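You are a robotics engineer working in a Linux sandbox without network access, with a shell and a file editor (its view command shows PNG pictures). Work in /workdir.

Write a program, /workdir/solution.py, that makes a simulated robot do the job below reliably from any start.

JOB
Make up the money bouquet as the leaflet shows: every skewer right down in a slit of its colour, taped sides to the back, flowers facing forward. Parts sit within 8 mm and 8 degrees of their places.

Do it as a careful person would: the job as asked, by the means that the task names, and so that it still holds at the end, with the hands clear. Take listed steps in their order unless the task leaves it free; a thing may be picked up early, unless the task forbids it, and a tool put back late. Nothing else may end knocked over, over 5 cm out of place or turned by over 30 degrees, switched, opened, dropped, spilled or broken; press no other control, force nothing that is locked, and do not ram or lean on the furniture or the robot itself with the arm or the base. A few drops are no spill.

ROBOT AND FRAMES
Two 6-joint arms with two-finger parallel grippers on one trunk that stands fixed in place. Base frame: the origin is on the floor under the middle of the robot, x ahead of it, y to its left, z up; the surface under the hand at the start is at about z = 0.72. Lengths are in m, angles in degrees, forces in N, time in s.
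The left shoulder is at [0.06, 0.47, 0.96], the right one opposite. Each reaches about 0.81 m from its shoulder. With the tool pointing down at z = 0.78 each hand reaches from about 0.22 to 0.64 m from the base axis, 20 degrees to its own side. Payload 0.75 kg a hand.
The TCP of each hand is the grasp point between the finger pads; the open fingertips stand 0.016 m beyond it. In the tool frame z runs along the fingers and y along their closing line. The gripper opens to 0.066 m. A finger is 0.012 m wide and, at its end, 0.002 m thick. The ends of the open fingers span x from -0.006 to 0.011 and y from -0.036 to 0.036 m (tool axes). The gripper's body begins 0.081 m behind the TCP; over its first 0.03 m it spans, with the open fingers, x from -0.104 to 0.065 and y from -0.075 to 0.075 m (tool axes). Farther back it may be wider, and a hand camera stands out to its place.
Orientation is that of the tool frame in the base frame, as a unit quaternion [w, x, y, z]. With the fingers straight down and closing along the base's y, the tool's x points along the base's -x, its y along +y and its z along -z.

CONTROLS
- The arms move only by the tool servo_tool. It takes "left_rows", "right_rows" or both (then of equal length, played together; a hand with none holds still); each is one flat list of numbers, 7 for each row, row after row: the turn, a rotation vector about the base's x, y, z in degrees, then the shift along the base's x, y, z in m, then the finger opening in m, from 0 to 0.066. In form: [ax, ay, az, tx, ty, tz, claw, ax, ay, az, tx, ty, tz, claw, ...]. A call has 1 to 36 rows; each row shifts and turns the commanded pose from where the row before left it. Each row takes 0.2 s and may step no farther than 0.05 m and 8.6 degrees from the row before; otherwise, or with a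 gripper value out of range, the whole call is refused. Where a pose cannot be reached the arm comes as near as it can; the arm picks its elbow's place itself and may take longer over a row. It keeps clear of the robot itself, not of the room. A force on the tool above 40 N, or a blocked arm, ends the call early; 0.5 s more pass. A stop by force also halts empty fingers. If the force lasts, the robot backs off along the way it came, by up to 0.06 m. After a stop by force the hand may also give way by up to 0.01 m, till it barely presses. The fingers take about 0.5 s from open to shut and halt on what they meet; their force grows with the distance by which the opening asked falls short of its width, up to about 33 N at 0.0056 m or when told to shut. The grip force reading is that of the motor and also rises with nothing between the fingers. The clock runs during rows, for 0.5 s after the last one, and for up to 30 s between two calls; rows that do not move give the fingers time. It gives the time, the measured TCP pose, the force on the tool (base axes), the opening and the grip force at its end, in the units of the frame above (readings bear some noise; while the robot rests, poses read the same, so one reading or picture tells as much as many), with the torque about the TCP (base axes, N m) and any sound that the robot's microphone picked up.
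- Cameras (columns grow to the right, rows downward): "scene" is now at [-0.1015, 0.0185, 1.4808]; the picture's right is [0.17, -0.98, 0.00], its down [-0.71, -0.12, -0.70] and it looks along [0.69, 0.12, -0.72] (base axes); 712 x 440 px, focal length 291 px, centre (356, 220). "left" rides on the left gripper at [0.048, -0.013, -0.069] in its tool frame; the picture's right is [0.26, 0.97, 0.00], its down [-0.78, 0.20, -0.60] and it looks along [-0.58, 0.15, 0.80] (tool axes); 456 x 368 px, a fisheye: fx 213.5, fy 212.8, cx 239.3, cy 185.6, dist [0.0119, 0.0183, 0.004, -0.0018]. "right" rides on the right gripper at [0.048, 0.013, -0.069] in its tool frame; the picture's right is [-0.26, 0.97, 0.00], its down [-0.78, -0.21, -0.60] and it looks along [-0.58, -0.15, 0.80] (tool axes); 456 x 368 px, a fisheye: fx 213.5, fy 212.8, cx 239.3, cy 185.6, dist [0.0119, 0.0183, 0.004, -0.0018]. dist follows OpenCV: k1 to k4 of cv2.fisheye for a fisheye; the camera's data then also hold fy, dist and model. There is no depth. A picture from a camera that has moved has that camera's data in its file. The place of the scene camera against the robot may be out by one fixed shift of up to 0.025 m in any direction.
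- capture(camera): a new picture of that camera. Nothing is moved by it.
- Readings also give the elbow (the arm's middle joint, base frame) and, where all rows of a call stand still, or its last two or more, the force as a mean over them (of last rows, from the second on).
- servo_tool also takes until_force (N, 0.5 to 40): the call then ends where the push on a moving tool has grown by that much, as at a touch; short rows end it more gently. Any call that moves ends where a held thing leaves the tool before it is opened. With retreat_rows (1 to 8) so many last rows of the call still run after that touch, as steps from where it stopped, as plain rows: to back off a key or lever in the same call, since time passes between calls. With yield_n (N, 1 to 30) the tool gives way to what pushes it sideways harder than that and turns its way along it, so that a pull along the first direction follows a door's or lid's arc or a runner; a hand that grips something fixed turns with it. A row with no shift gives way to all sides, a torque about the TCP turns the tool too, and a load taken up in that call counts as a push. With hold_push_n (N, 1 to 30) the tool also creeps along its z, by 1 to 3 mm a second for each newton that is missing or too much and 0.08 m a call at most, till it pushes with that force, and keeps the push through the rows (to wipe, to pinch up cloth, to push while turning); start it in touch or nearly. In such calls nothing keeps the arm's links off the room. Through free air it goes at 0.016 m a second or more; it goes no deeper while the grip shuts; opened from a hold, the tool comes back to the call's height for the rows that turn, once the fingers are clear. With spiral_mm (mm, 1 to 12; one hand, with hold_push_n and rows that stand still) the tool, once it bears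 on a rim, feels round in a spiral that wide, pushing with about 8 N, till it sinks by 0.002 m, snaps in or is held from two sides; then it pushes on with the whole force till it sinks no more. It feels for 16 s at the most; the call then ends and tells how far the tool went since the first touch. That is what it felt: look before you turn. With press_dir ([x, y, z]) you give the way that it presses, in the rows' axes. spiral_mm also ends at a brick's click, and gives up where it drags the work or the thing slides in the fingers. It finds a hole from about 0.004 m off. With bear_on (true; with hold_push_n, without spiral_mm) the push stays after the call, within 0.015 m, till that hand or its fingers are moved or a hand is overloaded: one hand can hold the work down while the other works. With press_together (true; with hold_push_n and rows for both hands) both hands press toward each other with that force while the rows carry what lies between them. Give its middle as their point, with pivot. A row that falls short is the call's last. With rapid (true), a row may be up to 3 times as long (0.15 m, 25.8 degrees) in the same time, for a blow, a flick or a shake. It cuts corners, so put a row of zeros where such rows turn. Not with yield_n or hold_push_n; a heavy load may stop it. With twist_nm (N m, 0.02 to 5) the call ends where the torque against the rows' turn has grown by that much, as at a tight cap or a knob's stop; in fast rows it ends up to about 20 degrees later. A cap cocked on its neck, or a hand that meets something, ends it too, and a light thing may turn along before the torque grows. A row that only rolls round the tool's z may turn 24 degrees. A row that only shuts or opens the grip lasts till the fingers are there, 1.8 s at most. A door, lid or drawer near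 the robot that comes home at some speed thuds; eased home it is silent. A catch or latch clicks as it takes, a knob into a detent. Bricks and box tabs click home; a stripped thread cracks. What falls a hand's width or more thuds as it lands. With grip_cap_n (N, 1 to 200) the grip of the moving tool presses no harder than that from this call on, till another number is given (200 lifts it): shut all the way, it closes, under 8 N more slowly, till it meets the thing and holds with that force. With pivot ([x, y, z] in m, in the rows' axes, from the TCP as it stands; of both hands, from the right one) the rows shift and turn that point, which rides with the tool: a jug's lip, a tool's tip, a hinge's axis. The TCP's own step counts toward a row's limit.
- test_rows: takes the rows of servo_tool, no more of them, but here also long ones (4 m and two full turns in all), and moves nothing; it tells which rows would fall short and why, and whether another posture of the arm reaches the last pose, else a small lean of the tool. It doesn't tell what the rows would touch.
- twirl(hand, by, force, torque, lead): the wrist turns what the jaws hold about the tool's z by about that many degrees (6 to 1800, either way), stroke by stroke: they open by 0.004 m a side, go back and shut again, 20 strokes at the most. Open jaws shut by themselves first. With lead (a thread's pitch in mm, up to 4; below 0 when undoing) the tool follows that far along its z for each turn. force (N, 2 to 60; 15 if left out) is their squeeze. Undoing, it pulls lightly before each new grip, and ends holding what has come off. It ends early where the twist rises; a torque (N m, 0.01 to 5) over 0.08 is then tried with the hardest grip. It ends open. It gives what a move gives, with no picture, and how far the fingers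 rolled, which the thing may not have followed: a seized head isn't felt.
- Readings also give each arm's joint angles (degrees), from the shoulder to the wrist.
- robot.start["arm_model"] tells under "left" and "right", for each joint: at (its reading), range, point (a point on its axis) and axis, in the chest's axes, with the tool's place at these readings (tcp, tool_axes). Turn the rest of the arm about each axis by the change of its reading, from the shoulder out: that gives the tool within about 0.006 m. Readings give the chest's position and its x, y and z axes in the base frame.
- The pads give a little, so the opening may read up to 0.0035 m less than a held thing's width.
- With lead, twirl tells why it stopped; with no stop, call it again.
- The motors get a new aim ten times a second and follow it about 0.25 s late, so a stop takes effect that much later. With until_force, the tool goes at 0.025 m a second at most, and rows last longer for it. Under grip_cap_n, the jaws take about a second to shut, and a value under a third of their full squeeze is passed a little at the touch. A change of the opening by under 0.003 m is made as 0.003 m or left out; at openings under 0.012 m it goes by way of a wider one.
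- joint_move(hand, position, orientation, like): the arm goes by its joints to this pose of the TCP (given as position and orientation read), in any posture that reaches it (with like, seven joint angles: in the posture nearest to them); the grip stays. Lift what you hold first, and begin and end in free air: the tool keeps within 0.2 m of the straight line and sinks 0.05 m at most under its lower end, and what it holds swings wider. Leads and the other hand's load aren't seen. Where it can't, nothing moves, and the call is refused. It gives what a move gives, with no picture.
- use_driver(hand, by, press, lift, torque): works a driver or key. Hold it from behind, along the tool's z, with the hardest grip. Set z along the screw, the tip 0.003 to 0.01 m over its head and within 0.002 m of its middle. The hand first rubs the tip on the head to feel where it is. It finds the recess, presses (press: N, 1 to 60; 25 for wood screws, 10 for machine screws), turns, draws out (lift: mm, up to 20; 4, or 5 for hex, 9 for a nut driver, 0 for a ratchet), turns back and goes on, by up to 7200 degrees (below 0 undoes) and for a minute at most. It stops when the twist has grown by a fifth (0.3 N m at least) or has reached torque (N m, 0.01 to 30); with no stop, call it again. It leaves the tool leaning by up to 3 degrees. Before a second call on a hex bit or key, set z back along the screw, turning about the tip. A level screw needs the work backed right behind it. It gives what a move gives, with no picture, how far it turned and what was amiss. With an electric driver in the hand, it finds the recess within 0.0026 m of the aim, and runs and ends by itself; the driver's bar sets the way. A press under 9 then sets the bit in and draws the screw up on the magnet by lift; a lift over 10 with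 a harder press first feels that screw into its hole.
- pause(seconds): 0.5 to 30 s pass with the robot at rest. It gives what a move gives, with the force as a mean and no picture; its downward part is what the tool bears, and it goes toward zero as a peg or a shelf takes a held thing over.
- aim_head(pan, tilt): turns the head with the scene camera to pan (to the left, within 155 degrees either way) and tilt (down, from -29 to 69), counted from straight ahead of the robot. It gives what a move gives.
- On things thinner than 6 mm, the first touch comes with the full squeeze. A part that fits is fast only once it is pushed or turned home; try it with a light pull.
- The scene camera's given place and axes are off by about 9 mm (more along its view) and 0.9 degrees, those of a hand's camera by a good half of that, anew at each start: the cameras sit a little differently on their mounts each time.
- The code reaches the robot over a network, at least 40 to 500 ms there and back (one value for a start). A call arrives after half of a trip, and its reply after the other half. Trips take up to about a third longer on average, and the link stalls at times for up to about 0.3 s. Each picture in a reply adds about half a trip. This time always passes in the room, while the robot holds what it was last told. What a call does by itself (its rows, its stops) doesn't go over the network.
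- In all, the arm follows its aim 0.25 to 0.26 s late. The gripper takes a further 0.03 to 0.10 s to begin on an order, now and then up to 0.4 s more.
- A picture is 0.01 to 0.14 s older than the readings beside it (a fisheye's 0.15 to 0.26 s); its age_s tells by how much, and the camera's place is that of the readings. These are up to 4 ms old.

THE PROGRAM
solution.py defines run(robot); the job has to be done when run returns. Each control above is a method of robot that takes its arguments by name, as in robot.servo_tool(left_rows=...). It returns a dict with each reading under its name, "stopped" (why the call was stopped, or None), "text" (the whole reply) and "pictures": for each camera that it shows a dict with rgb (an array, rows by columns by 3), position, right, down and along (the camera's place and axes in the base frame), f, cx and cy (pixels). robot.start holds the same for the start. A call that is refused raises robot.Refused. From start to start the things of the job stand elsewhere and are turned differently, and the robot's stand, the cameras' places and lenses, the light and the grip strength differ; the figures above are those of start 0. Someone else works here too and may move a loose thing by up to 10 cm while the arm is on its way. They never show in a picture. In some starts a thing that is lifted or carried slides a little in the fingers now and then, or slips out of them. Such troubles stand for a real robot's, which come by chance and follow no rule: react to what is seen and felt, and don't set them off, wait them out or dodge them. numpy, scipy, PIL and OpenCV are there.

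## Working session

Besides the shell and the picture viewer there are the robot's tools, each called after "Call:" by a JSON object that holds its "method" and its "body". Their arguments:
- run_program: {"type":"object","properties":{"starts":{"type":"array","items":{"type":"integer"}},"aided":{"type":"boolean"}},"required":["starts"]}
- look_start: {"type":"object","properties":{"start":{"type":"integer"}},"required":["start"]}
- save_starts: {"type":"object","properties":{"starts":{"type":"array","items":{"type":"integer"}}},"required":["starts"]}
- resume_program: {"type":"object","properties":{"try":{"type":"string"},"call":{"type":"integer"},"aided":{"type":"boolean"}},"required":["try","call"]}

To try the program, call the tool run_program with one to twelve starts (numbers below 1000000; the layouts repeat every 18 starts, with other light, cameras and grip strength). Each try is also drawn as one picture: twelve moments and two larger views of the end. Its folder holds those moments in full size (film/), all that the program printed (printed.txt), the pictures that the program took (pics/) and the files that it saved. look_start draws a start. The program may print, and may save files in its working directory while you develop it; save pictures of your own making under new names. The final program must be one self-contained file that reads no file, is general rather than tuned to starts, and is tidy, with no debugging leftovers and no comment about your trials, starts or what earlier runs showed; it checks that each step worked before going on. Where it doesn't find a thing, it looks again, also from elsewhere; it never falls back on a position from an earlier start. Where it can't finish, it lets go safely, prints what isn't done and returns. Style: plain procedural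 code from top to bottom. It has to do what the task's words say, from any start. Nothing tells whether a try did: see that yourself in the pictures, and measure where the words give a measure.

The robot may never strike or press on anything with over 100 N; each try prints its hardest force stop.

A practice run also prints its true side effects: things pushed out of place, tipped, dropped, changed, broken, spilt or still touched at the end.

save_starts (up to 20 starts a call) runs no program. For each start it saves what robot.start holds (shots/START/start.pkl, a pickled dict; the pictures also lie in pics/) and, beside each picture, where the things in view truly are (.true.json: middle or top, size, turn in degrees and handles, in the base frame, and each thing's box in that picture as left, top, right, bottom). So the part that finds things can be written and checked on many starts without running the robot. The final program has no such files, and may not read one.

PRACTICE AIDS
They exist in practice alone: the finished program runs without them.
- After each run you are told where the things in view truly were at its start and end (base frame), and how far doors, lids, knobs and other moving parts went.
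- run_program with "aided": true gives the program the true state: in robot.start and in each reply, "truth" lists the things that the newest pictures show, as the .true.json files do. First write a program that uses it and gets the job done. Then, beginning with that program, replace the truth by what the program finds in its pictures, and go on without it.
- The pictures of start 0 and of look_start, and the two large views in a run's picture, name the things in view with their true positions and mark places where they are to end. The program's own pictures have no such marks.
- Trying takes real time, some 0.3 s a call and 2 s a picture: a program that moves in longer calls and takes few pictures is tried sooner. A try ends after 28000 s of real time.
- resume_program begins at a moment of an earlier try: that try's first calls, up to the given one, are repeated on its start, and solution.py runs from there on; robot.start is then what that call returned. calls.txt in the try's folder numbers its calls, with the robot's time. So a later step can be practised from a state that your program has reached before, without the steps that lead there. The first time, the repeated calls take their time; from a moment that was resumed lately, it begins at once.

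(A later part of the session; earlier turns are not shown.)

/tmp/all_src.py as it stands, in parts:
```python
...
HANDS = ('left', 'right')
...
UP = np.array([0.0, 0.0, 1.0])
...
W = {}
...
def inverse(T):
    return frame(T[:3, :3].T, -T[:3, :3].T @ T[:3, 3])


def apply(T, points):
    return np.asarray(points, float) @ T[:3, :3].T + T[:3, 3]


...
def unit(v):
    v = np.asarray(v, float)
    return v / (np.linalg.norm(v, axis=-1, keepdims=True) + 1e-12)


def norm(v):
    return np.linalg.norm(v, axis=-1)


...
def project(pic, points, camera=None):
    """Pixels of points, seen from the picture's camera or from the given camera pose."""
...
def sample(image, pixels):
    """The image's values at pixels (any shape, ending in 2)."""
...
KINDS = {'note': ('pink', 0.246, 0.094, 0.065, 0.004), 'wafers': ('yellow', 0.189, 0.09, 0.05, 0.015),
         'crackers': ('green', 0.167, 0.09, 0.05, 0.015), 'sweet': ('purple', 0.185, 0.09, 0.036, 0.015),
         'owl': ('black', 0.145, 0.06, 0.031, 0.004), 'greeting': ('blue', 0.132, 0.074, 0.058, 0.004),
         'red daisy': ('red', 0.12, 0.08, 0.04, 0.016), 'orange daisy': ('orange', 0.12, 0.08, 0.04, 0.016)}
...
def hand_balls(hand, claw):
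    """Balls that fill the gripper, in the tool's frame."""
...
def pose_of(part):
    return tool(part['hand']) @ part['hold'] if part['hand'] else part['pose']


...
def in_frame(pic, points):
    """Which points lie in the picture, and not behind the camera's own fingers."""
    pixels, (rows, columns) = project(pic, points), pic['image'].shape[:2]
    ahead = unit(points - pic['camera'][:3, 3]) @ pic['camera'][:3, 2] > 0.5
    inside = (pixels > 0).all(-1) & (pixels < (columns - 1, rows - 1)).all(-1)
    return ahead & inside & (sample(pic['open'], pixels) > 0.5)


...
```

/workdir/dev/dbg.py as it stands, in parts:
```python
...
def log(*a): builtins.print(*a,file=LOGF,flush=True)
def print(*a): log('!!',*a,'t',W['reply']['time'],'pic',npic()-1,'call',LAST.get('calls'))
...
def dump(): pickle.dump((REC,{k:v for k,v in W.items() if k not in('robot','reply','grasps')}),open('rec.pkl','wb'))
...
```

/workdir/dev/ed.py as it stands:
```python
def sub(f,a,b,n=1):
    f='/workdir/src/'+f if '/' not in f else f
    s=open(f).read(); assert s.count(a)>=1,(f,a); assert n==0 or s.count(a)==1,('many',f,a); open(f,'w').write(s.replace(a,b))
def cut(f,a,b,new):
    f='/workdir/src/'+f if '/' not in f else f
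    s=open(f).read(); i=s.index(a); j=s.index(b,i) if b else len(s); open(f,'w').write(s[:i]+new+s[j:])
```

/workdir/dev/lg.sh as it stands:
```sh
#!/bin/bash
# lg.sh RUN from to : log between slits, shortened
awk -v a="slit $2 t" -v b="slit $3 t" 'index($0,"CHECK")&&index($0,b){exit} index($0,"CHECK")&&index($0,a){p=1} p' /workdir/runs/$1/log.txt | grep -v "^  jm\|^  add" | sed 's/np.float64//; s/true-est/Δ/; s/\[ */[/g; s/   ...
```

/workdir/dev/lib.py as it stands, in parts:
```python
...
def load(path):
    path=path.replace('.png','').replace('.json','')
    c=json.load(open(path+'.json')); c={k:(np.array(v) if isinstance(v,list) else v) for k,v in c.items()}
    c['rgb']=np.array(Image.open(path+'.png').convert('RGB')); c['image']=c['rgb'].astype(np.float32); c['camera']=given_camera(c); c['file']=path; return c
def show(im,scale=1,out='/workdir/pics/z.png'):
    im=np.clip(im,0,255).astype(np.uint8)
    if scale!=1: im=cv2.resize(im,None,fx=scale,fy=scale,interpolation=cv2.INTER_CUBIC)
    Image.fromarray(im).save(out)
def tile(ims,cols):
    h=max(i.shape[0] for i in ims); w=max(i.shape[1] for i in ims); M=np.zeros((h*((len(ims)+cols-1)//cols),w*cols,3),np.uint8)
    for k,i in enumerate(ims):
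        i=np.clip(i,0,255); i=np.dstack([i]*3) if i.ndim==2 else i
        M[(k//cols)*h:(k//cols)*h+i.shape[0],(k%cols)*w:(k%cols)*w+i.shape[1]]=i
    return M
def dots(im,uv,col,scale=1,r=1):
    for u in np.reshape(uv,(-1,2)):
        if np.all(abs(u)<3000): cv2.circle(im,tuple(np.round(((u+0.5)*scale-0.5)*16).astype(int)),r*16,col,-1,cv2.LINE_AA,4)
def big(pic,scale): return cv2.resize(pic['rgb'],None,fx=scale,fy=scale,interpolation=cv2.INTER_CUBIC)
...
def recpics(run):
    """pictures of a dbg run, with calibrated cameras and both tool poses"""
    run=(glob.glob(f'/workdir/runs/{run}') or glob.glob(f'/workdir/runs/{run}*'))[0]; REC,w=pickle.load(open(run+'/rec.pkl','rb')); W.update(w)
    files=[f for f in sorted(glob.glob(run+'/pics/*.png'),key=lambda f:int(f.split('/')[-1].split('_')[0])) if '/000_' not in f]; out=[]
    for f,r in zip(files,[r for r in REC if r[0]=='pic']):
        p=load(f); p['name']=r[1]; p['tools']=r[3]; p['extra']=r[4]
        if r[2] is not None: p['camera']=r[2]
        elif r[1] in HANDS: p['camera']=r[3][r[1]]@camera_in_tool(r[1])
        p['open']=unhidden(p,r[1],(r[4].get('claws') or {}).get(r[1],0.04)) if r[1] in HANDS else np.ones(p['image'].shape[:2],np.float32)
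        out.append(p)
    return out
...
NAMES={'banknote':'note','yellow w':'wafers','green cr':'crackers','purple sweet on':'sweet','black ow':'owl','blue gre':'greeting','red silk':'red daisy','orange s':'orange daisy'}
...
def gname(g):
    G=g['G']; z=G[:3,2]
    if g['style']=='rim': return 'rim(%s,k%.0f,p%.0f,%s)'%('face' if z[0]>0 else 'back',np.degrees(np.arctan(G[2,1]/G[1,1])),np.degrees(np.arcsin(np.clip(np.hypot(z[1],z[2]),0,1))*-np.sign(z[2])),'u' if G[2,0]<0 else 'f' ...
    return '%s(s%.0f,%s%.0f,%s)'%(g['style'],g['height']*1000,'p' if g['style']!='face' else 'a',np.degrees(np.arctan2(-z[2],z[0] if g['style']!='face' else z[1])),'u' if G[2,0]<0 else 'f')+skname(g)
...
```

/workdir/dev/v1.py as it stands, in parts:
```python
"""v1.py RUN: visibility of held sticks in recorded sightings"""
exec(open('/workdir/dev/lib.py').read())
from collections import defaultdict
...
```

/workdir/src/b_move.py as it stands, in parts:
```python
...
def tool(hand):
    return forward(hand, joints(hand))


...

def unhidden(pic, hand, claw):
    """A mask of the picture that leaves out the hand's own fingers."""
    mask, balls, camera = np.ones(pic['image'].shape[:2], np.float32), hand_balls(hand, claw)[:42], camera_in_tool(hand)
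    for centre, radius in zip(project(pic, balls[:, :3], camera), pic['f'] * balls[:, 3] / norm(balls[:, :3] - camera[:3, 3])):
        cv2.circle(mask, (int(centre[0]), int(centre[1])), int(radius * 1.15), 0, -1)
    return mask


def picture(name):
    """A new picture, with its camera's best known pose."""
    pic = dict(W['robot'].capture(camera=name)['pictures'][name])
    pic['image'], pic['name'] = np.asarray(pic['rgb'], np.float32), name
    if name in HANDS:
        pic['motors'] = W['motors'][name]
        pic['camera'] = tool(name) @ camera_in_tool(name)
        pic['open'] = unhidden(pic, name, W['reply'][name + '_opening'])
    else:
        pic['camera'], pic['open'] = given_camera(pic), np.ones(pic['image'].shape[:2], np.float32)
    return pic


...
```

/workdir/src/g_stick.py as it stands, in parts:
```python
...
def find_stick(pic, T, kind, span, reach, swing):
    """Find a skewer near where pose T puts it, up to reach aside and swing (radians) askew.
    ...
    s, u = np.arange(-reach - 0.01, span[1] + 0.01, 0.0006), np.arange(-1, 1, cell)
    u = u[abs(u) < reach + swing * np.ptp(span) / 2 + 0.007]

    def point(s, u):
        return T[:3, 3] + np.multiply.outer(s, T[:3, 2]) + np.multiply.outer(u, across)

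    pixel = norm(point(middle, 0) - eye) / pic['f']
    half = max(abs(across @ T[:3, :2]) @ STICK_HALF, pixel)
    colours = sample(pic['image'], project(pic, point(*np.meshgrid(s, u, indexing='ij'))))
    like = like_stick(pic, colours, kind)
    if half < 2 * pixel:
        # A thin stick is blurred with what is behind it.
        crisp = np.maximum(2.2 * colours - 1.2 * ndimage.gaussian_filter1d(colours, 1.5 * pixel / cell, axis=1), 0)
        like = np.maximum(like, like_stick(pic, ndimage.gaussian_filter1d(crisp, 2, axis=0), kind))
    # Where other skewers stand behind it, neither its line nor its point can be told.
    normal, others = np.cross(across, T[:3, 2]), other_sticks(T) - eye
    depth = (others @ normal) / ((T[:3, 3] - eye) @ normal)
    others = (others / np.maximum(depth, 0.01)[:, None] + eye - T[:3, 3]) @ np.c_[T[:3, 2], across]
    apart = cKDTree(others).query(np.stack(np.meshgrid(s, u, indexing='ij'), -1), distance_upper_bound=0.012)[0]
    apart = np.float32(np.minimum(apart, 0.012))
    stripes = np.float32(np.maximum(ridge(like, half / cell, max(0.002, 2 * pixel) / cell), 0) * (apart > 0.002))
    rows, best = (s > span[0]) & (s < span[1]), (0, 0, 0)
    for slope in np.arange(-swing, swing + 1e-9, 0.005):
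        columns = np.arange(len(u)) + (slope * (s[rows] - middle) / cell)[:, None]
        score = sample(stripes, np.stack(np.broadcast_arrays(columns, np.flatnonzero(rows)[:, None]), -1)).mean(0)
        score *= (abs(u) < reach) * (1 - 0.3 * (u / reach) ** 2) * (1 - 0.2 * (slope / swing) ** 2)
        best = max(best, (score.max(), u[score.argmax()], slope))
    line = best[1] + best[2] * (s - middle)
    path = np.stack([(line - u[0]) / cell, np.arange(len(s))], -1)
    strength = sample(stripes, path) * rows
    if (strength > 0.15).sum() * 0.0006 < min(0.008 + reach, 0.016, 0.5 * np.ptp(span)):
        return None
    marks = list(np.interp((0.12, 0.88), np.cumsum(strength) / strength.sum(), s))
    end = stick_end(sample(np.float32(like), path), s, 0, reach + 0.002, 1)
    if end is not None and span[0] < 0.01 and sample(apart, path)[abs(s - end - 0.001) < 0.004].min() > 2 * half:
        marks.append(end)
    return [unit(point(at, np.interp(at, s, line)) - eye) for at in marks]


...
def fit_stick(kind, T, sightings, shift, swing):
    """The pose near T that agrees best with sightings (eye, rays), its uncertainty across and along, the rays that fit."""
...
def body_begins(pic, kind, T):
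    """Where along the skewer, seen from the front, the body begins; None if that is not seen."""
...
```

```bash
cd /workdir; cat src/h_find.py; cat dev/ed.py; grep -n "'open'" src/*.py
```

```text
# ---------------------------------------------------------------- finding the parts

# Each kind's telling colour (see chroma), its spread, and the stretch of the part that shows it.
TINTS = {'note': (0.22, -0.08, 0.15, 0.15, 0.13, 0.2), 'wafers': (0.12, 1.7, 0.17, 0.8, 0.1, 0.18),
         'crackers': (-0.04, 0.27, 0.2, 0.09, 0.126, 0.163), 'sweet': (0.25, -0.37, 0.14, 0.14, 0.12, 0.145),
         'owl': (-0.08, -0.36, 0.13, 0.14, 0.095, 0.115), 'greeting': (-0.47, -0.33, 0.2, 0.14, 0.085, 0.125),
         'red daisy': (1.05, -0.08, 0.35, 0.22, 0.08, 0.12), 'orange daisy': (0.43, 0.9, 0.16, 0.33, 0.08, 0.12)}
WOOD = (0.34, 0.33, 0.16, 0.14)


def like_tint(pic, colours, tint):
    a, b = chroma(pic, colours)
    return np.float32(np.exp(-((a - tint[0]) / tint[2]) ** 2 - ((b - tint[1]) / tint[3]) ** 2))


def in_frame(pic, points):
    """Which points lie in the picture, and not behind the camera's own fingers."""
    pixels, (rows, columns) = project(pic, points), pic['image'].shape[:2]
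    ahead = unit(points - pic['camera'][:3, 3]) @ pic['camera'][:3, 2] > 0.5
    inside = (pixels > 0).all(-1) & (pixels < (columns - 1, rows - 1)).all(-1)
    return ahead & inside & (sample(pic['open'], pixels) > 0.5)


def table_grid(cell, height, half_width=0.36):
    return apply(W['plate'], level_grid(0.28, half_width, cell) + (0, 0, height))


def wood_map(pictures, grid):
    """How surely a wooden rack stands at the points of a grid at the racks' height."""
    wood, seen = 0, 0.1
    for pic in pictures:
        way, like = grid - pic['camera'][:3, 3], like_tint(pic, pic['image'], WOOD)
        low = grid + UP * (RACK_DROP - TABLE_DROP + 0.003)
        weight = in_frame(pic, grid) * in_frame(pic, low) * np.maximum(-unit(way)[..., 2], 0) * (0.3 / norm(way)) ** 2
        wood = wood + weight * (np.minimum(sample(like, project(pic, grid)), sample(like, project(pic, low))) > 0.15)
        seen = seen + weight
    return wood / seen


def stick_votes(pic, grid):
    """How clearly a picture shows an upright skewer at each point of a grid, and from which way it sees it."""
    like = np.float32(like_stick(pic, pic['image'], 'note'))
    stripes = np.maximum(cv2.GaussianBlur(like, (0, 0), 1.2) - cv2.GaussianBlur(like, (0, 0), 5), 0)
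    votes = np.mean([np.minimum(sample(stripes, project(pic, grid + UP * z)) / 0.12, 1) for z in (0.008, 0.017, 0.026)], 0)
    way = grid - pic['camera'][:3, 3]
    return votes ** 2 * norm(way[..., :2]) / norm(way) * (way @ pic['camera'][:3, 2] > 0), unit(way[..., :2])


def crossing(votes, ways):
    """How strongly votes come from more than one direction."""
    xx, yy, xy = [(votes * ways[..., i] * ways[..., j]).sum(0) for i, j in ((0, 0), (1, 1), (0, 1))]
    return (xx + yy) / 2 - np.hypot((xx - yy) / 2, xy)


def body_match(kind, T, pictures, either_side=False):
    """How well the pictures show a kind's colour where a part at pose T would have it."""
    y, z = np.meshgrid(np.linspace(-0.42, 0.42, 9) * KINDS[kind][3], np.linspace(*TINTS[kind][4:], 9))
    points, shares = apply(T, np.stack([0 * y + STICK_HALF[0] - KINDS[kind][4] / 2, y, z], -1)), [(0, 0.25)]
    for pic in pictures:
        way, seen = points[4, 4] - pic['camera'][:3, 3], in_frame(pic, points)
        facing = abs(unit(way) @ T[:3, 0]) if either_side or kind == 'note' else unit(way) @ T[:3, 0]
        if facing > 0.15 and seen.mean() > 0.3:
            like = like_tint(pic, sample(pic['image'], project(pic, points[seen])), TINTS[kind])
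            shares.append((like.mean(), facing * seen.mean() * 0.3 / norm(way)))
    return np.average([share for share, _ in shares], weights=[weight for _, weight in shares])


def standing_parts(pictures, kinds, taken=()):
    """Kinds and poses of the parts that are seen to stand in the racks, away from places that are taken."""
    grid = table_grid(0.002, -RACK_DROP)
    wood = ndimage.grey_closing(wood_map(pictures, grid[::2, ::2]), 7).repeat(2, 0).repeat(2, 1)[:grid.shape[0], :grid.shape[1]]
    votes, ways = map(np.array, zip(*[stick_votes(pic, grid[wood > 0.15]) for pic in pictures]))
    strength = np.zeros(wood.shape)
    strength[wood > 0.15] = crossing(votes, ways)
    peaks = ((strength == ndimage.maximum_filter(strength, 11)) & (strength > 0.05))[wood > 0.15]
    spots, votes, ways = grid[wood > 0.15][peaks], votes[:, peaks], ways[:, peaks]
    poses = [frame(W['plate'][:3, :3], spot - UP * RACK_DEPTH) for spot in spots]
    match = {kind: np.sqrt([body_match(kind, T, pictures) for T in poses]) for kind in KINDS if 'daisy' not in kind}
    match = {kind: match[kind] - 0.4 * np.max([match[other] for other in match if other != kind], 0) for kind in match}
    kinds, taken, found = list(kinds), list(taken), []
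    while kinds and poses:
        for spot in taken:
            votes = votes * (norm((spots - spot)[:, :2]) > 0.04)
        score = np.array([match[kind] for kind in kinds]) * np.clip(crossing(votes, ways) / 0.8, 0, 1) ** 0.3
        row, best = np.unravel_index(score.argmax(), score.shape)
        if score[row, best] < 0.09:
            break
        found.append((kinds.pop(row), poses[best]))
        taken.append(spots[best])
        aside = ((spots - spots[best])[:, :2] @ ((0, 1), (-1, 0)) @ ways[:, best].T).T
        votes = votes * np.where(abs(aside) < 0.007, 0.4, 1)
    return found


def rack_boxes(pictures, spots):
    """Boxes for the wooden racks in which skewers stand at these places: each grows as long as it meets wood."""
    cell = 0.004
    grid = table_grid(cell, -RACK_DROP)
    wood, flat, boxes = wood_map(pictures, grid), apply(inverse(W['plate']), grid)[..., :2], []
    spots = apply(inverse(W['plate']), np.reshape(spots, (-1, 3)))[:, :2]
    for own in [spots[spots[:, 1] * side > 0] for side in (-1, 1)]:
        if len(own):
            ends = np.array([own.min(0) - 0.012, own.max(0) + 0.012])
            for _, end, axis in product(range(60), (0, 1), (0, 1)):
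                strip, step = ends.copy(), (2 * end - 1) * cell
                strip[:, axis] = sorted((ends[end, axis], ends[end, axis] + step))
                inside = ((flat > strip[0]) & (flat <= strip[1])).all(-1)
                if inside.any() and wood[inside].mean() > 0.25:
                    ends[end, axis] += step
            boxes.append(box(W['plate'], (*ends[0] - 0.002, -0.1), (*ends[1] + 0.002, -RACK_DROP)))
    return boxes


def colour_spots(pictures, kind):
    """Places low over the table where views from several sides show a kind's colour, best first."""
    grid = np.concatenate([table_grid(0.008, z, 0.44).reshape(-1, 3) for z in np.arange(0.008 - TABLE_DROP, 0.03, 0.012)])
    crossing = np.zeros((len(grid), 3, 3))
    for pic in pictures:
        like, way = like_tint(pic, pic['image'], TINTS[kind]), grid - pic['camera'][:3, 3]
        pixels = project(pic, grid)
        size = np.clip(np.log2(0.008 * pic['f'] / norm(way)), 1, 4)
        votes = sum(sample(cv2.GaussianBlur(like, (0, 0), 2 ** k), pixels) * np.maximum(1 - abs(size - k), 0) for k in (1, 2, 3, 4))
        hit = (votes > 0.08) & (way @ pic['camera'][:3, 2] > 0)
        crossing[hit] += votes[hit, None, None] * (np.eye(3) - unit(way[hit])[:, :, None] * unit(way[hit])[:, None])
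    score, spots = np.linalg.eigvalsh(crossing)[:, 0], []
    known = [box(W['plate'], (-0.03, -0.05, -0.01), (0.04, 0.05, 0))] + [part_boxes(part['kind'], pose_of(part))[1] for part in W['parts']]
    score[distance(grid, obstacles(known)) < 0.012] = 0
    while len(spots) < 6 and score.max() > 0.015:
        spots.append((grid[score.argmax()], score.max()))
        score[norm(grid - spots[-1][0]) < 0.05] = 0
    return spots


def stick_match(pictures, kind, poses):
    """How well the best few pictures show a bare skewer where each of some poses would have it."""
    line = poses[:, None, :3, 3] + poses[:, None, :3, 2] * np.linspace(0.004, KINDS[kind][2] - 0.01, 12)[:, None]
    scores = []
    for pic in pictures:
        if ('stripes', kind) not in pic:
            like = np.float32(like_stick(pic, pic['image'], kind))
            pic['stripes', kind] = cv2.dilate(cv2.GaussianBlur(like, (0, 0), 1.5) - cv2.GaussianBlur(like, (0, 0), 9), np.ones((5, 5)))
        scores.append((np.clip(sample(pic['stripes', kind], project(pic, line)), 0, 0.3) * in_frame(pic, line)).mean(1))
    return np.sort(scores, 0)[-3:].mean(0)


def lying_pose(pictures, kind, centre):
    """How well a skewer is seen to run out from a body at centre, and the part's pose, taped side up, that fits best."""
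    reach, poses = np.mean(TINTS[kind][4:]), []
    for heading, pitch, height in product(range(0, 360, 3), range(-24, 25, 8), (-0.006, 0.006)):
        T = frame(spin(2, heading) @ spin(1, pitch - 90), centre + UP * height) @ frame(p=(0, 0, -reach))
        if T[2, 3] > W['plate'][2, 3] - TABLE_DROP - 0.008:
            poses.append(T)
    poses = np.array(poses)
    score = stick_match(pictures, kind, poses) * (1 - 0.3 * abs(poses[:, 2, 2]))
    return score.max(), poses[score.argmax()]


def loose_parts(pictures, kind):
    """Where a part of this kind may lie: how surely it is seen and its pose, best first."""
    options = []
    for spot, strength in colour_spots(pictures, kind) if len(pictures) > 1 else []:
        quality, T = lying_pose(pictures, kind, spot)
        options.append((min(strength / 0.15, 1) ** 0.5 * quality, T))
    return sorted(options, key=first, reverse=True)


def taped_side_seen(pictures, kind, T):
    """How clearly the skewer is seen to run on over the body of a lying part."""
    y, z = np.meshgrid(np.linspace(-0.006, 0.006, 9), KINDS[kind][2] + np.linspace(0.007, 0.018, 6))
    points = apply(T, np.stack([0 * y, y, z], -1))
    return np.median([like_stick(pic, sample(pic['image'], project(pic, points)), kind).mean(0).max()
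                      for pic in pictures if in_frame(pic, points).all()] or [0])


def hand_for(spot):
    return 'left' if apply(inverse(W['plate']), spot)[1] > 0 else 'right'


def views_of(spot, hand, count, near=0.16, far=0.3, spread=0.04, without=None):
    """Pictures of the surroundings of a spot from different sides."""
    pictures, targets = [], spot + spread * np.array([(0, 0, 0), (1, 0, 0), (-1, 0, 0), (0, 1, 0), (0, -1, 0)])
    for _ in range(count):
        earlier = [unit(pic['camera'][:3, 3] - spot) for pic in pictures]
        pic = look(hand, targets, around(spot, near, far),
                   lambda q, eye: (0.6 * effort(hand, q) + 4 * norm(eye - spot)
                                   + 4 * max([unit(eye - spot) @ way - 0.6 for way in earlier] + [0])),
                   surroundings(hand, without=without))
        pictures += [pic] if pic else []
    return pictures


def settle_pose(pictures, kind, T):
    """A lying part's pose, refined on its skewer and with the right side up; None if the pictures do not bear it out."""
    span = bare_span({'kind': kind, 'sunk': 0})
    for reach, swing in ((0.014, 0.3), (0.005, 0.08)):
        sightings = [(pic['camera'][:3, 3], find_stick(pic, T, kind, span, reach, swing)) for pic in pictures]
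        sightings = [(eye, ways) for eye, ways in sightings if ways]
        if len(sightings) < 2:
            return None
        T, _, _, agreeing = fit_stick(kind, T, sightings, reach / 2, swing / 2)
        # The point may be hidden: the body's colour tells, too, how far along its line the part lies.
        T = raised(T, max(np.arange(-10, 11) * 0.003, key=lambda s: body_match(kind, raised(T, s), pictures, True) * (1 - 8 * abs(s))))
    if body_match(kind, T, pictures, True) < 0.12 * ('daisy' in kind):
        return None
    T = T if taped_side_seen(pictures, kind, T) > 0.25 else T @ frame(spin(2, 180))
    flat, _, _, count = fit_stick(kind, laid_flat(kind, T), sightings, 0.01, 0.1)
    return flat if count >= agreeing and lies_flat(kind, flat) and abs(flat[2, 3] - T[2, 3]) < 0.02 else T


def look_closer(kind, T):
    """Look at a lying part from near by; it is noted if it is really there."""
    spot = apply(T, (0, 0, 0.07)) + UP * 0.01
    park(OTHER[hand_for(spot)])
    pictures = views_of(spot, hand_for(spot), 3, 0.15, 0.28, 0.035)
    for guess in [T] + [guess for quality, guess in loose_parts(pictures, kind)[:1] if quality > 0.08]:
        T = settle_pose(pictures, kind, guess)
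        if T is not None:
            add_part(kind, T, 0)
            return True
    return False


def missing_kinds():
    kinds = ['note'] * 4 + list(KINDS)
    for part in W['parts']:
        kinds.remove(part['kind'])
    return kinds


def note_standing(pictures):
    kinds = [kind for kind in missing_kinds() if 'daisy' not in kind]
    for kind, T in standing_parts(pictures, kinds, [part['pose'][:3, 3] for part in W['parts']]):
        add_part(kind, T, RACK_DEPTH)


NOOKS = [(-0.15, 0.1), (0.17, 0.17), (0.02, 0.15), (0.17, 0.29), (-0.1, 0.28), (0.03, 0.28)]


def search(kind, pictures):
    """Find a part of this kind: in the pictures given, else by looking into one nook of the table after another."""
    nooks = [apply(W['plate'], (x, side * y, 0.02 - TABLE_DROP)) for side in (-1, 1) for x, y in NOOKS]
    if kind in W['last_seen']:
        last = np.r_[W['last_seen'][kind][:2], W['plate'][2, 3] - 0.02]
        nooks = [last, last] + sorted(nooks, key=lambda spot: norm(spot - last))
    count, pictures, tried = missing_kinds().count(kind), list(pictures), []
    for spot in [None] + nooks:
        if spot is not None:
            park(OTHER[hand_for(spot)])
            pictures += views_of(spot, hand_for(spot), 2, 0.2, 0.35, 0.05)
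        if pictures and 'daisy' not in kind:
            note_standing(pictures)
        if missing_kinds().count(kind) < count:
            return
        for quality, T in loose_parts(pictures, kind)[:2]:
            if quality > 0.1 and sum(norm(apply(T, (0, 0, 0.1)) - place) < 0.03 for place in tried) < 2:
                tried.append(apply(T, (0, 0, 0.1)))
                if look_closer(kind, T):
                    return
    raise Trouble('the %s is nowhere to be seen' % kind)


def survey(pictures):
    """Find the racks and all the parts."""
    for _ in range(3):
        pictures += survey_pictures()
        note_standing(pictures)
        if all('daisy' in kind for kind in missing_kinds()):
            break
    beside = [box(W['plate'], (-0.25, 0.37, -0.1), (0.3, 1, 0.06))]
    W['racks'] = rack_boxes(pictures, [part['pose'][:3, 3] for part in W['parts']]) + beside
    for kind in missing_kinds():
        try:
            if kind in missing_kinds():
                search(kind, pictures)
        except Trouble as trouble:
            print(trouble)


def find_in_hand(part):
    """Look for a held part that may have swung or slid in the fingers; False if it is not there."""
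    hand, pinch = part['hand'], frame(p=(0, 0, 0.007))
    pictures = [picture(hand)] + views_of(apply(tool(hand), pinch[:3, 3]), OTHER[hand], 3, 0.22, 0.34, 0.05, part)
    holds = [pinch @ frame(spin(1, angle)) @ inverse(pinch) @ raised(part['hold'], slide)
             for angle in range(-180, 180, 2) for slide in (0, -0.015, 0.015)]
    poses = tool(hand) @ np.array(holds)
    score = stick_match(pictures, part['kind'], poses)
    best = max(np.argsort(-score)[:40], key=lambda i: score[i] * body_match(part['kind'], poses[i], pictures, True) ** 0.25)
    part['hold'] = holds[best]
    return score[best] > 0.04 and examine(part, OTHER[hand], 0.007, 0.05)
def sub(f,a,b,n=1):
    f='/workdir/src/'+f if '/' not in f else f
    s=open(f).read(); assert s.count(a)>=1,(f,a); assert n==0 or s.count(a)==1,('many',f,a); open(f,'w').write(s.replace(a,b))
def cut(f,a,b,new):
    f='/workdir/src/'+f if '/' not in f else f
    s=open(f).read(); i=s.index(a); j=s.index(b,i) if b else len(s); open(f,'w').write(s[:i]+new+s[j:])
src/b_move.py:183:        pic['open'] = unhidden(pic, name, W['reply'][name + '_opening'])
src/b_move.py:185:        pic['camera'], pic['open'] = given_camera(pic), np.ones(pic['image'].shape[:2], np.float32)
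src/h_find.py:23:    return ahead & inside & (sample(pic['open'], pixels) > 0.5)
```

```bash
cd /workdir; cat > /tmp/e1.py <<'E'
exec(open('/workdir/dev/ed.py').read())
cut('b_move.py','def unhidden(','def picture(','''def unhidden(pic, tools, claws):
    """A mask of a picture that leaves out the fingers of both hands."""
    mask = np.ones(pic['image'].shape[:2], np.float32)
    for hand in HANDS:
        balls = hand_balls(hand, claws[hand])[:42]
        centres = apply(tools[hand], balls[:, :3])
        for centre, radius in zip(project(pic, centres), pic['f'] * balls[:, 3] / norm(centres - pic['camera'][:3, 3])):
            cv2.circle(mask, (int(centre[0]), int(centre[1])), int(radius * 1.15), 0, -1)
    return mask


''')
sub('b_move.py',"pic['open'] = unhidden(pic, name, W['reply'][name + '_opening'])","pic['open'] = unhidden(pic, {hand: tool(hand) for hand in HANDS}, {hand: W['reply'][hand + '_opening'] for hand in HANDS})")
sub('g_stick.py',"""    colours = sample(pic['image'], project(pic, point(*np.meshgrid(s, u, indexing='ij'))))
""","""    pixels = project(pic, point(*np.meshgrid(s, u, indexing='ij')))
    colours = sample(pic['image'], pixels)
""")
sub('g_stick.py',"# Where other skewers stand behind it, neither its line nor its point can be told.","# Where fingers hide it or other skewers stand behind it, neither its line nor its point can be told.")
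sub('g_stick.py',"apart = np.float32(np.minimum(apart, 0.012))","apart = np.float32(np.minimum(apart, 0.012)) * sample(pic['open'], pixels)")
sub('g_stick.py',"[abs(s - end - 0.001) < 0.004]","[abs(s - end) < 0.005]")
sub('/workdir/dev/lib.py',"p['open']=unhidden(p,r[1],(r[4].get('claws') or {}).get(r[1],0.04))","p['open']=unhidden(p,r[3],r[4]['claws'])")
E
python3 /tmp/e1.py
cat > dev/v2.py <<'E'
"""v2.py RUN [kind]: replay examines of held parts with the present find_stick"""
exec(open('/workdir/dev/lib.py').read())
import re
rows=[]
for run in sorted(glob.glob('/workdir/runs/%s*'%sys.argv[1])):
    if not os.path.exists(run+'/rec.pkl'): continue
    name=run.split('/')[-1]; P=recpics(name); REC,w=pickle.load(open(run+'/rec.pkl','rb')); finds={}
    for r in REC:
        if r[0]=='find': finds.setdefault(r[1],r)
    foot=next(t['centre'] for p in P for t in p['extra']['truth'] or [] if t['name'].startswith('wrapped'))
    for m in re.finditer(r'examine (.) (True|False) pic (\d+)-(\d+)',open(run+'/log.txt').read()):
        a,b=int(m[3]),int(m[4])
        if b<a or a not in finds: continue
        e=P[b]['extra']; W['parts']=e['parts']; W['motors']=e['motors']; W['plate']=e['plate']; off=W['plate'][:3,3]-(foot[0]-0.049,foot[1],0.797)
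        _,_,_,G,kind,span,reach,swing,_=finds[a]
        if len(sys.argv)>2 and sys.argv[2] not in kind: continue
        part=min((q for q in e['parts'] if q['kind']==kind),key=lambda q:norm(pose_of(q)[:3,3]-G[:3,3]))
        old,new,tag,pics=[],[],'',[]
        for i in range(a,b+1):
            if i not in finds: continue
            p=P[i]; p['camera']=finds[i][2]; eye=p['camera'][:3,3]
            if finds[i][8]: old.append((eye,finds[i][8]))
            ways=norm(np.cross(G[:3,2],unit(apply(G,UP*0.04)-eye)))>0.3 and find_stick(p,G,kind,span,reach,swing)
            tag+=('o' if p['name']==part['hand'] else ' ')+'%d>%d'%(len(finds[i][8] or []),len(ways or []))
            if ways: new.append((eye,ways)); pics.append(p)
        tr=[t for t in e['truth'] or [] if t['name'].startswith(next(k for k,v in NAMES.items() if v==kind)) and 'carton' not in t['name']]
        if not tr: continue
        mid=np.array((0.0012-KINDS[kind][4]/2,0,KINDS[kind][1]/2)); t=min(tr,key=lambda t:norm(t['centre']-apply(G,mid)))
        res=[]
        for S in (old,new):
            T,ac,al,_=fit_stick(kind,G,S,reach/3,swing/3) if S else (G,9,9,0); res.append(((apply(inverse(T),t['centre']+off)-mid)*1000,ac*1000,al*1000))
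        heads=[(round(abs(unit(apply(T,UP*0.1)-p['camera'][:3,3])@T[:3,0]),2),float(in_frame(p,apply(T,[(-0.007,y,z) for y in (-0.015,0,0.015) for z in (0.082,0.1,0.118)])).mean().round(1)),round(((body_begins(p,kind,T) or 9)-0.08)*1000,1)) for p in pics] if 'daisy' in kind else []
        rows.append((name,a,b,kind,gname(part['grasp']) if part['hand'] else 'rack' if part['sunk'] else 'lying',tag,res,heads))
pickle.dump(rows,open('/tmp/v2.pkl','wb'))
E
OPENBLAS_NUM_THREADS=1 python3 dev/v2.py 035; python3 - <<'E'
import pickle,numpy as np
np.set_printoptions(precision=0,suppress=True)
R=pickle.load(open('/tmp/v2.pkl','rb')); print(len(R))
from collections import Counter
C=Counter()
for r in R:
    for t in r[5].replace('o',' o').split(): C[r[4].split('(')[0],t]+=1
for k in sorted({k[0] for k in C}): print(k,{b:n for (a,b),n in sorted(C.items()) if a==k})
for r in R:
    (a,_,_),(b,ac,al)=r[6]
    if np.linalg.norm(a-b)>4: print(r[0][9:],r[1],r[3][:6],r[4],r[5],a,b,'%.1f %.1f'%(ac,al))
E
```

```text
677
edge {'0>0': 13, '2>0': 1, '2>2': 35, '3>0': 5, '3>2': 53, '3>3': 28, 'o0>0': 22, 'o2>0': 7, 'o2>2': 12, 'o3>0': 16, 'o3>2': 5, 'o3>3': 11}
face {'0>0': 41, '2>2': 101, '3>2': 3, '3>3': 195, 'o0>0': 70, 'o2>0': 56, 'o2>2': 37, 'o3>0': 3, 'o3>2': 1, 'o3>3': 25}
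front {'0>0': 4, '2>0': 1, '2>2': 39, '2>3': 4, '3>2': 1, '3>3': 221, 'o2>0': 3, 'o2>2': 83, 'o2>3': 2, 'o3>2': 7, 'o3>3': 132}
lying {'0>0': 4, '2>2': 3, '3>3': 103}
rack {'0>0': 11, '2>0': 1, '2>2': 244}
tips {'0>0': 3, '3>0': 1, '3>2': 3, '3>3': 7, 'o2>0': 2, 'o2>2': 2, 'o3>0': 1, 'o3>2': 1, 'o3>3': 4}
12 104 sweet front(s68,p20,u) o3>2 3>3 [ 6. -1.  0.] [ 6. -2. -8.] 0.7 1.8
12 133 red da face(s100,a120,f) o2>0 3>3 [ 9.  2. -7.] [ 3. -0. -2.] 4.4 3.5
12 137 red da edge(s18,p-160,u) o0>0 3>0 3>2 [ -1.   6. -13.] [-2.  2. -1.] 5.2 5.0
12 163 red da tips(s15,p-0,u)<0,0> o2>0 3>2 [  7.  -0. -12.] [7. 0. 2.] 5.0 5.0
12 165 red da face(s100,a120,f) o2>0 3>3 [ 5.  1. -3.] [ 9.  4. -6.] 5.5 4.4
12 176 orange edge(s18,p160,u) o3>3 3>0 [-2. -5.  0.] [ 3. -3. -0.] 5.0 0.6
12 181 orange face(s100,a60,f) o2>0 2>2 [ 8. -3. -5.] [ 3. -1. -5.] 2.0 2.0
13 41 note front(s74,p20,u) o3>2 3>3 2>2 [ 3.  2. -7.] [ 3.  2. -2.] 0.4 0.9
13 99 sweet face(s152,a30,f) o2>0 3>3 [0. 1. 0.] [-6. -1. -3.] 4.9 1.9
13 101 sweet front(s68,p20,u) o2>2 2>3 3>3 [  3.  -2. -15.] [ 3. -1. -4.] 0.3 1.3
14 114 wafers edge(s18,p-120,u) o3>0 3>3 [11. -2.  1.] [ 1. -1.  1.] 5.0 0.6
14 267 red da edge(s38,p-180,f) o3>2 3>3 [-3.  0. -2.] [-3.  1. -8.] 0.4 1.0
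15 92 wafers edge(s18,p-120,u) o3>0 3>2 [3. 0. 2.] [-2. -0.  0.] 5.0 5.0
15 113 sweet edge(s18,p-120,u) o0>0 3>2 3>2 [  2.  -3. -12.] [ 2. -3.  5.] 0.4 5.0
15 187 orange edge(s18,p-160,u) o0>0 3>2 3>2 [ -3.  -1. -52.] [ -2.  -1. -37.] 0.5 5.0
15 190 orange edge(s18,p-160,u) o0>0 3>2 3>0 2>2 [ -4.  -3. -55.] [ -3.  -2. -51.] 0.7 5.0
15 203 orange edge(s18,p-160,u) o2>0 3>2 [ -1.  -5. -49.] [ -1.  -4. -54.] 5.0 5.0
15 205 orange edge(s18,p-160,u) o0>0 3>2 3>2 [  0.  -2. -44.] [  0.  -3. -49.] 0.4 5.0
15 208 orange edge(s18,p-160,u) o0>0 0>0 3>2 3>2 [  1.  -2. -53.] [  2.  -1. -42.] 0.7 5.0
16 81 wafers face(s156,a60,u) o2>2 3>2 [ 0.  1. -2.] [0. 1. 2.] 0.7 5.0
16 119 owl face(s125,a90,f) o2>0 2>2 [ 1. -2. -1.] [-1.  2. -1.] 3.4 3.0
17 52 note front(s49,p30,u) o3>3 2>2 [ 2.  2. -1.] [9. 2. 0.] 1.6 1.6
21 51 note front(s54,p30,u) o3>3 3>3 3>2 3>3 3>3 [-1.  3. -2.] [-5.  5. -3.] 1.5 0.6
21 56 note front(s54,p30,u) o3>3 3>3 [ 2.  3. -1.] [-1.  4. -1.] 0.7 0.8
21 86 wafers edge(s18,p-120,u) o2>0 2>2 2>2 2>2 3>2 [ -2.  -0. -15.] [-1. -0. -1.] 0.3 5.0
21 136 red da edge(s18,p-140,f) o2>2 2>2 3>2 [ -3.  -1. -19.] [-3. -1. -1.] 0.5 5.0
22 107 sweet edge(s18,p-120,u) o3>0 3>2 [1. 1. 2.] [ 1.  1. -2.] 5.0 5.0
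24 85 wafers edge(s18,p-120,u) o2>0 3>3 [15. -4.  5.] [11. -4.  6.] 4.9 1.3
24 137 red da face(s100,a120,f) o3>0 3>3 [10.  3. -9.] [ 3.  1. -0.] 3.9 3.6
24 212 red da edge(s18,p-60,u) o0>0 3>2 3>2 [  2.  -2. -15.] [ 2. -1. -0.] 0.4 5.0
24 229 red da edge(s18,p-40,u) o3>0 3>2 [0. 3. 5.] [-1.  4.  0.] 5.6 5.0
24 249 orange edge(s18,p-180,u) o0>0 2>0 3>2 [ -3.  -4. -21.] [-2. -3. -2.] 5.2 5.0
25 41 note front(s82,p20,u) o3>2 3>3 [ 0.  3. -7.] [ 1.  3. -3.] 0.5 1.0
25 110 sweet edge(s18,p-120,u) o3>0 2>2 3>2 [-1. -0.  1.] [ 0. -0. 13.] 0.5 5.0
25 141 red da edge(s18,p-60,u) o0>0 3>2 2>2 [  0.  -3. -13.] [ 0. -3.  4.] 0.6 5.0
25 173 orange tips(s55,p-40,u)<15,0> o2>2 0>0 3>0 0>0 0>0 [ 5.  2. -4.] [  7.   2. -12.] 5.0 5.0
25 185 orange tips(s55,p-40,u)<15,0> o3>2 3>3 [  2.   1. -10.] [2. 1. 2.] 0.3 0.6
25 187 orange edge(s18,p-160,u) o0>0 2>2 2>2 3>2 [ -1.  -1. -23.] [ -1.  -1. -13.] 0.4 5.0
25 201 orange edge(s18,p-140,f) o2>2 2>2 2>2 3>2 [  1.  -1. -17.] [ 1. -1. -1.] 0.3 5.0
25 222 orange edge(s18,p-140,u) o0>0 3>2 3>2 [  8.   7. -16.] [8. 7. 0.] 0.9 4.9
25 231 orange edge(s18,p-140,u) o0>0 3>2 3>2 [  5.   5. -20.] [  5.   4. -13.] 0.3 5.0
28 86 wafers edge(s18,p-120,u) o3>0 3>2 [14.  3. -2.] [-1.  1. -2.] 5.0 5.0
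28 145 red da edge(s38,p-140,f) o3>2 3>3 [ -3.   2. -16.] [-3.  2.  2.] 0.6 1.3
28 147 red da edge(s38,p-140,f) o3>2 3>2 3>3 3>2 [-5.  2. -9.] [-3.  2. -1.] 1.4 2.0
28 166 red da edge(s38,p-140,f) o3>2 3>2 [ -1.   6. -44.] [ -1.   6. -37.] 0.6 5.0
29 59 note front(s49,p30,u) o3>3 3>3 3>3 3>3 3>3 [ 3.  0. -4.] [-1.  2. -4.] 0.9 0.5
29 67 note face(s226,a105,f) o2>0 3>3 [-3. -6. -1.] [ 2. -3. -1.] 4.5 2.8
29 101 wafers edge(s18,p-120,u) o3>0 2>2 2>2 2>2 2>2 [-0.  0. 22.] [1. 1. 1.] 0.3 5.0
29 106 wafers edge(s18,p-120,u) o3>0 2>2 2>2 0>0 2>2 [-5. -0. 48.] [-0. -2. 23.] 0.8 5.0
29 151 sweet tips(s15,p-30,u)<0,0> o3>3 3>2 [ 1.  2. -3.] [1. 7. 4.] 1.4 1.3
29 201 orange edge(s18,p-60,u) o0>0 2>2 2>2 3>2 [ 3.  1. -7.] [3. 1. 2.] 0.4 5.0
```

```bash
cd /workdir; python3 - <<'E'
import pickle,numpy as np
np.set_printoptions(precision=0,suppress=True)
R=pickle.load(open('/tmp/v2.pkl','rb'))
for r in R:
    if 'daisy' in r[3] and r[4][:4] in('edge','tips'): print(r[0][9:],r[1],r[4][:14],'true %.0f sd %.0f'%(r[6][1][0][2],r[6][1][2]),*['(%.1f %.1f %s)'%(a,b,'%.0f'%c if c<999 else '-') for a,b,c in r[7]])
E
for s in 16 25 17; do bash dev/lg.sh 035_start$s 7 8 170 | grep -E "examine|PASS|slide to 18|grip|!!" | head -9; done
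```

```text
12 131 edge(s38,p-180 true -2 sd 0 (0.6 0.0 -2) (0.2 1.0 -1)
12 137 edge(s18,p-160 true -1 sd 5 (0.3 1.0 -2)
12 163 tips(s15,p-0,u true 2 sd 5 (0.1 1.0 -2)
12 176 edge(s18,p160, true -0 sd 1 (0.7 0.1 0)
13 153 edge(s18,p-180 true 1 sd 5 (0.1 1.0 -4)
13 177 edge(s18,p160, true 0 sd 1 (0.5 0.4 2)
13 179 edge(s48,p-20, true 2 sd 2 (0.0 0.0 -)
14 267 edge(s38,p-180 true -8 sd 1 (1.0 0.7 -8) (0.2 1.0 -10)
14 294 edge(s68,p160, true 3 sd 1 (0.9 0.0 4) (0.2 0.6 -4)
14 296 edge(s18,p-60, true -0 sd 1 (1.0 1.0 0) (0.2 0.0 -)
15 143 edge(s48,p-140 true -0 sd 4 (0.5 1.0 -2)
15 157 edge(s38,p-180 true 1 sd 1 (0.6 0.0 -4) (0.1 1.0 5)
15 187 edge(s18,p-160 true -37 sd 5 (0.8 1.0 -35) (0.6 1.0 -35)
15 190 edge(s18,p-160 true -51 sd 5 (0.6 1.0 -58) (0.9 1.0 -58)
15 194 edge(s18,p-160 true -56 sd 5 (0.9 0.6 -60) (0.7 0.4 -62) (0.1 1.0 -64)
15 199 edge(s18,p-160 true -53 sd 5 (0.7 1.0 -60) (0.1 1.0 -53)
15 203 edge(s18,p-160 true -54 sd 5 (0.1 1.0 -51)
15 205 edge(s18,p-160 true -49 sd 5 (0.9 1.0 -55) (0.1 0.9 -45)
15 208 edge(s18,p-160 true -42 sd 5 (0.2 1.0 -38) (0.6 1.0 -42)
16 133 edge(s18,p-160 true -0 sd 1 (0.8 0.7 -2) (0.7 1.0 -0)
17 141 edge(s48,p-180 true 1 sd 0 (0.6 0.0 6) (0.0 1.0 2)
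17 157 edge(s58,p-180 true -1 sd 5 (0.3 0.4 -4)
17 159 edge(s18,p-0,u true 1 sd 5 (0.1 0.3 -13)
21 136 edge(s18,p-140 true -1 sd 5 (0.7 1.0 -2) (0.3 1.0 -3) (0.7 1.0 -6)
21 154 edge(s58,p160, true -7 sd 1 (0.8 0.0 -) (0.4 0.9 -11)
22 133 edge(s18,p-180 true -2 sd 5 (0.2 1.0 -3)
22 148 edge(s58,p160, true -3 sd 1 (0.8 0.0 0) (0.2 1.0 -2)
24 135 tips(s63,p170, true -2 sd 3 (0.2 1.0 -3)
24 210 tips(s63,p140, true -1 sd 2 (0.1 0.0 -)
24 212 edge(s18,p-60, true -0 sd 5 (0.2 0.8 -3) (0.9 0.6 -8)
24 229 edge(s18,p-40, true 0 sd 5 (0.3 0.4 -3)
24 231 edge(s58,p-180 true -2 sd 0 (0.7 0.0 0) (0.4 1.0 -2)
24 249 edge(s18,p-180 true -2 sd 5 (0.5 1.0 -0)
24 265 tips(s15,p-150 true -4 sd 1 (0.2 0.1 0) (0.0 0.1 -)
25 139 tips(s63,p160, true 1 sd 1 (0.8 0.0 1) (0.3 0.2 -)
25 141 edge(s18,p-60, true 4 sd 5 (0.1 1.0 3) (1.0 1.0 3)
25 155 edge(s18,p-160 true 0 sd 5 (0.9 0.9 4) (0.7 0.9 2)
25 173 tips(s55,p-40, true -12 sd 5 (0.3 0.0 13)
25 182 tips(s55,p-40, true 3 sd 1 (0.6 0.0 7) (0.7 0.9 -1) (0.3 0.7 -2)
25 185 tips(s55,p-40, true 2 sd 1 (0.6 0.0 7) (0.2 0.9 1)
25 187 edge(s18,p-160 true -13 sd 5 (0.7 1.0 -15) (0.2 0.0 -) (0.9 1.0 -13)
25 201 edge(s18,p-140 true -1 sd 5 (0.7 1.0 3) (0.4 0.0 -) (0.4 0.1 -) (0.8 0.6 -5)
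25 222 edge(s18,p-140 true 0 sd 5 (0.8 0.9 -1) (0.3 0.7 0)
25 225 edge(s18,p-140 true -16 sd 5 (0.4 0.6 -14) (0.9 0.8 -17)
25 228 edge(s18,p-140 true -15 sd 5 (0.8 0.7 -14) (0.9 1.0 -16)
25 231 edge(s18,p-140 true -13 sd 5 (0.4 1.0 -9) (0.9 1.0 -14)
25 234 edge(s18,p-140 true -19 sd 5 (0.7 1.0 -19) (0.9 1.0 -27)
28 136 edge(s38,p-140 true -2 sd 3 (0.7 1.0 -6) (1.0 1.0 -4)
28 145 edge(s38,p-140 true 2 sd 1 (0.8 1.0 2) (0.5 1.0 -1)
28 147 edge(s38,p-140 true -1 sd 2 (0.7 1.0 2) (1.0 0.2 -13) (0.9 1.0 -2) (1.0 1.0 -4)
28 151 edge(s38,p-140 true -9 sd 5 (0.5 1.0 22) (1.0 1.0 -16) (0.9 0.9 -18) (0.9 1.0 -21)
28 156 edge(s38,p-140 true -24 sd 2 (0.5 1.0 12) (0.9 0.4 -42) (1.0 0.9 -36)
28 161 edge(s38,p-140 true -37 sd 1 (0.6 0.8 -33) (0.9 0.4 -38) (0.9 0.1 -41)
28 166 edge(s38,p-140 true -37 sd 5 (0.7 0.6 -37) (0.1 0.6 -39)
28 168 edge(s38,p-140 true -43 sd 5 (0.6 0.4 -54) (0.6 0.7 -50)
28 173 tips(s39,p-180 true -1 sd 1 (0.6 0.0 -) (0.4 0.8 2)
29 199 edge(s68,p-180 true 6 sd 1 (0.7 0.0 9) (0.2 0.9 0)
29 201 edge(s18,p-60, true 2 sd 5 (0.5 1.0 4) (1.0 1.0 -0) (0.9 0.9 0)
29 229 edge(s18,p-120 true -1 sd 5 (0.8 0.3 -23) (0.8 0.7 -12) (0.6 0.4 -17) (0.4 1.0 -)
29 234 edge(s58,p-0,u true -0 sd 1 (0.7 0.0 -) (0.1 0.3 8)
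29 236 edge(s58,p-0,u true -0 sd 1 (0.7 0.0 -) (0.1 0.0 -)
29 238 edge(s58,p-0,u true -2 sd 0 (0.7 0.0 -) (0.0 0.6 -4)
29 240 edge(s58,p-0,u true -1 sd 0 (0.6 0.0 -) (0.3 1.0 1)
29 242 edge(s58,p-0,u true -1 sd 1 (0.7 0.0 -) (0.6 0.3 -9)
29 245 edge(s58,p-0,u true -2 sd 1 (0.8 0.0 -) (0.7 1.0 -1)
29 248 edge(s58,p-0,u true 1 sd 1 (0.8 0.0 -) (0.3 1.0 2)
 examine r True pic 97-98 rot [0.3 -0.8] tip [0.1 2.4 0. ] sd 0.4 6.0 22 Δ [0.3 0.9 1.6] tilt 1/1 yaw -90
 grip r 0.0126 13.5
 slide to 18: -11 3 23 aside [4.2 0.9]
 PASS r face(s152,a45,u) > front(s70,p15,u) call 718
 examine l True pic 99-100 rot [-0.4 0.9] tip [-2.7 -1.6 -0.2] sd 0.3 0.6 33 Δ [2.5 1. 2.1] tilt 7/6 yaw -117
 grip l 0.005 21.1
 examine r True pic 101-105 rot [1.3 -1.2] tip [2.2 2.3 4.2] sd 0.5 1.1 22223 Δ [2.1 0.4 -1.2] tilt 21/23 yaw -89
 examine r True pic 106-107 rot [-1.2 -0.4] tip [-0.1 -1.5 0.6] sd 0.5 1.2 23 Δ [2.7 0.4 -2.7] tilt 20/20 yaw -89
 examine r True pic 105-106 rot [-0.2 -0.9] tip [0.8 2. -0. ] sd 0.5 6.0 22 Δ [2.2 0.8 1.6] tilt 1/1 yaw -90
 grip r 0.0133 14.4
 slide to 18: -13 4 20 aside [2.4 -0. ]
 PASS r face(s152,a60,u) > edge(s18,p-120,u) call 772
 examine l True pic 107-109 rot [0.8 1.6] tip [-2.2 0. -11.9] sd 0.4 0.6 323 Δ [-0.4 -11.9 0.8] tilt 87/87 yaw -5
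 grip l 0.0047 33.2
 PASS l edge(s18,p-120,u) > front(s63,p25,u) call 797
 examine r True pic 110-112 rot [-0.9 2.2] tip [-2. 0.3 12.7] sd 0.5 0.6 323 Δ [0.1 -0.9 0.1] tilt 119/121 yaw -168
 grip r 0.0047 33.2
 examine r True pic 106-107 rot [0.4 -0.9] tip [-1.2 1. -0. ] sd 0.5 6.0 22 Δ [1.6 0.8 1.6] tilt 1/1 yaw -90
 grip r 0.0126 12.7
 slide to 18: -15 -2 10 17 aside [-0.3 -1.6]
 PASS r face(s152,a60,u) > edge(s18,p-120,u) call 781
 examine l True pic 108-109 rot [-0.3 1.8] tip [-4.3 -1.2 -17.6] sd 0.4 0.6 33 Δ [-4.8 -21. -3.7] tilt 99/99 yaw -101
 grip l 0.0002 32.5
!! purple slit: the fingers closed on nothing t 1719.1 pic 109 call 800
 PASS r face(s152,a60,u) > edge(s18,p-120,u) call 800
 examine l True pic 110-114 rot [2.8 2.2] tip [-1.1 1.4 12.9] sd 0.4 2.5 32222 Δ [2.8 -8.5 -4.4] tilt 103/100 yaw -85
```

```bash
cd /workdir; cat > dev/v3.py <<'E'
"""v3.py RUN:i ...: crops round the believed point, with found marks"""
exec(open('/workdir/dev/lib.py').read())
ims=[]; last=None
for a in sys.argv[1:]:
    run,i=a.split(':'); i=int(i)
    if run!=last: P=recpics(run); REC,w=pickle.load(open('/workdir/runs/%s/rec.pkl'%run,'rb')); last=run
    r=next(r for r in REC if r[0]=='find' and r[1]==i); p=P[i]; p['camera']=r[2]; T=r[3]; sc=4
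    im=big(p,sc); im=np.ascontiguousarray((255*(im/255)**0.75).astype(np.uint8))
    dots(im,project(p,apply(T,[(0,0,s) for s in np.arange(0,0.081,0.01)])),(255,0,0),sc,2)
    if r[8]: dots(im,project(p,p['camera'][:3,3]+np.array(r[8])[:2]),(0,0,255),sc,3); dots(im,project(p,p['camera'][:3,3]+np.array(r[8])[2:]),(0,255,0),sc,3)
    c=(project(p,apply(T,(0,0,0.02)))*sc).astype(int)+230; im=np.pad(im,((230,230),(230,230),(0,0)))[c[1]-230:c[1]+230,c[0]-230:c[0]+230].copy()
    cv2.putText(im,a[9:]+p['name'][0],(3,16),0,0.6,(255,255,0)); ims.append(im)
show(tile(ims,4))
E
python3 dev/v3.py 035_start25:107 035_start25:108 035_start25:109 035_start17:108 035_start17:109 035_start14:267 035_start14:268 035_start21:155
```

```text
(no output)
```

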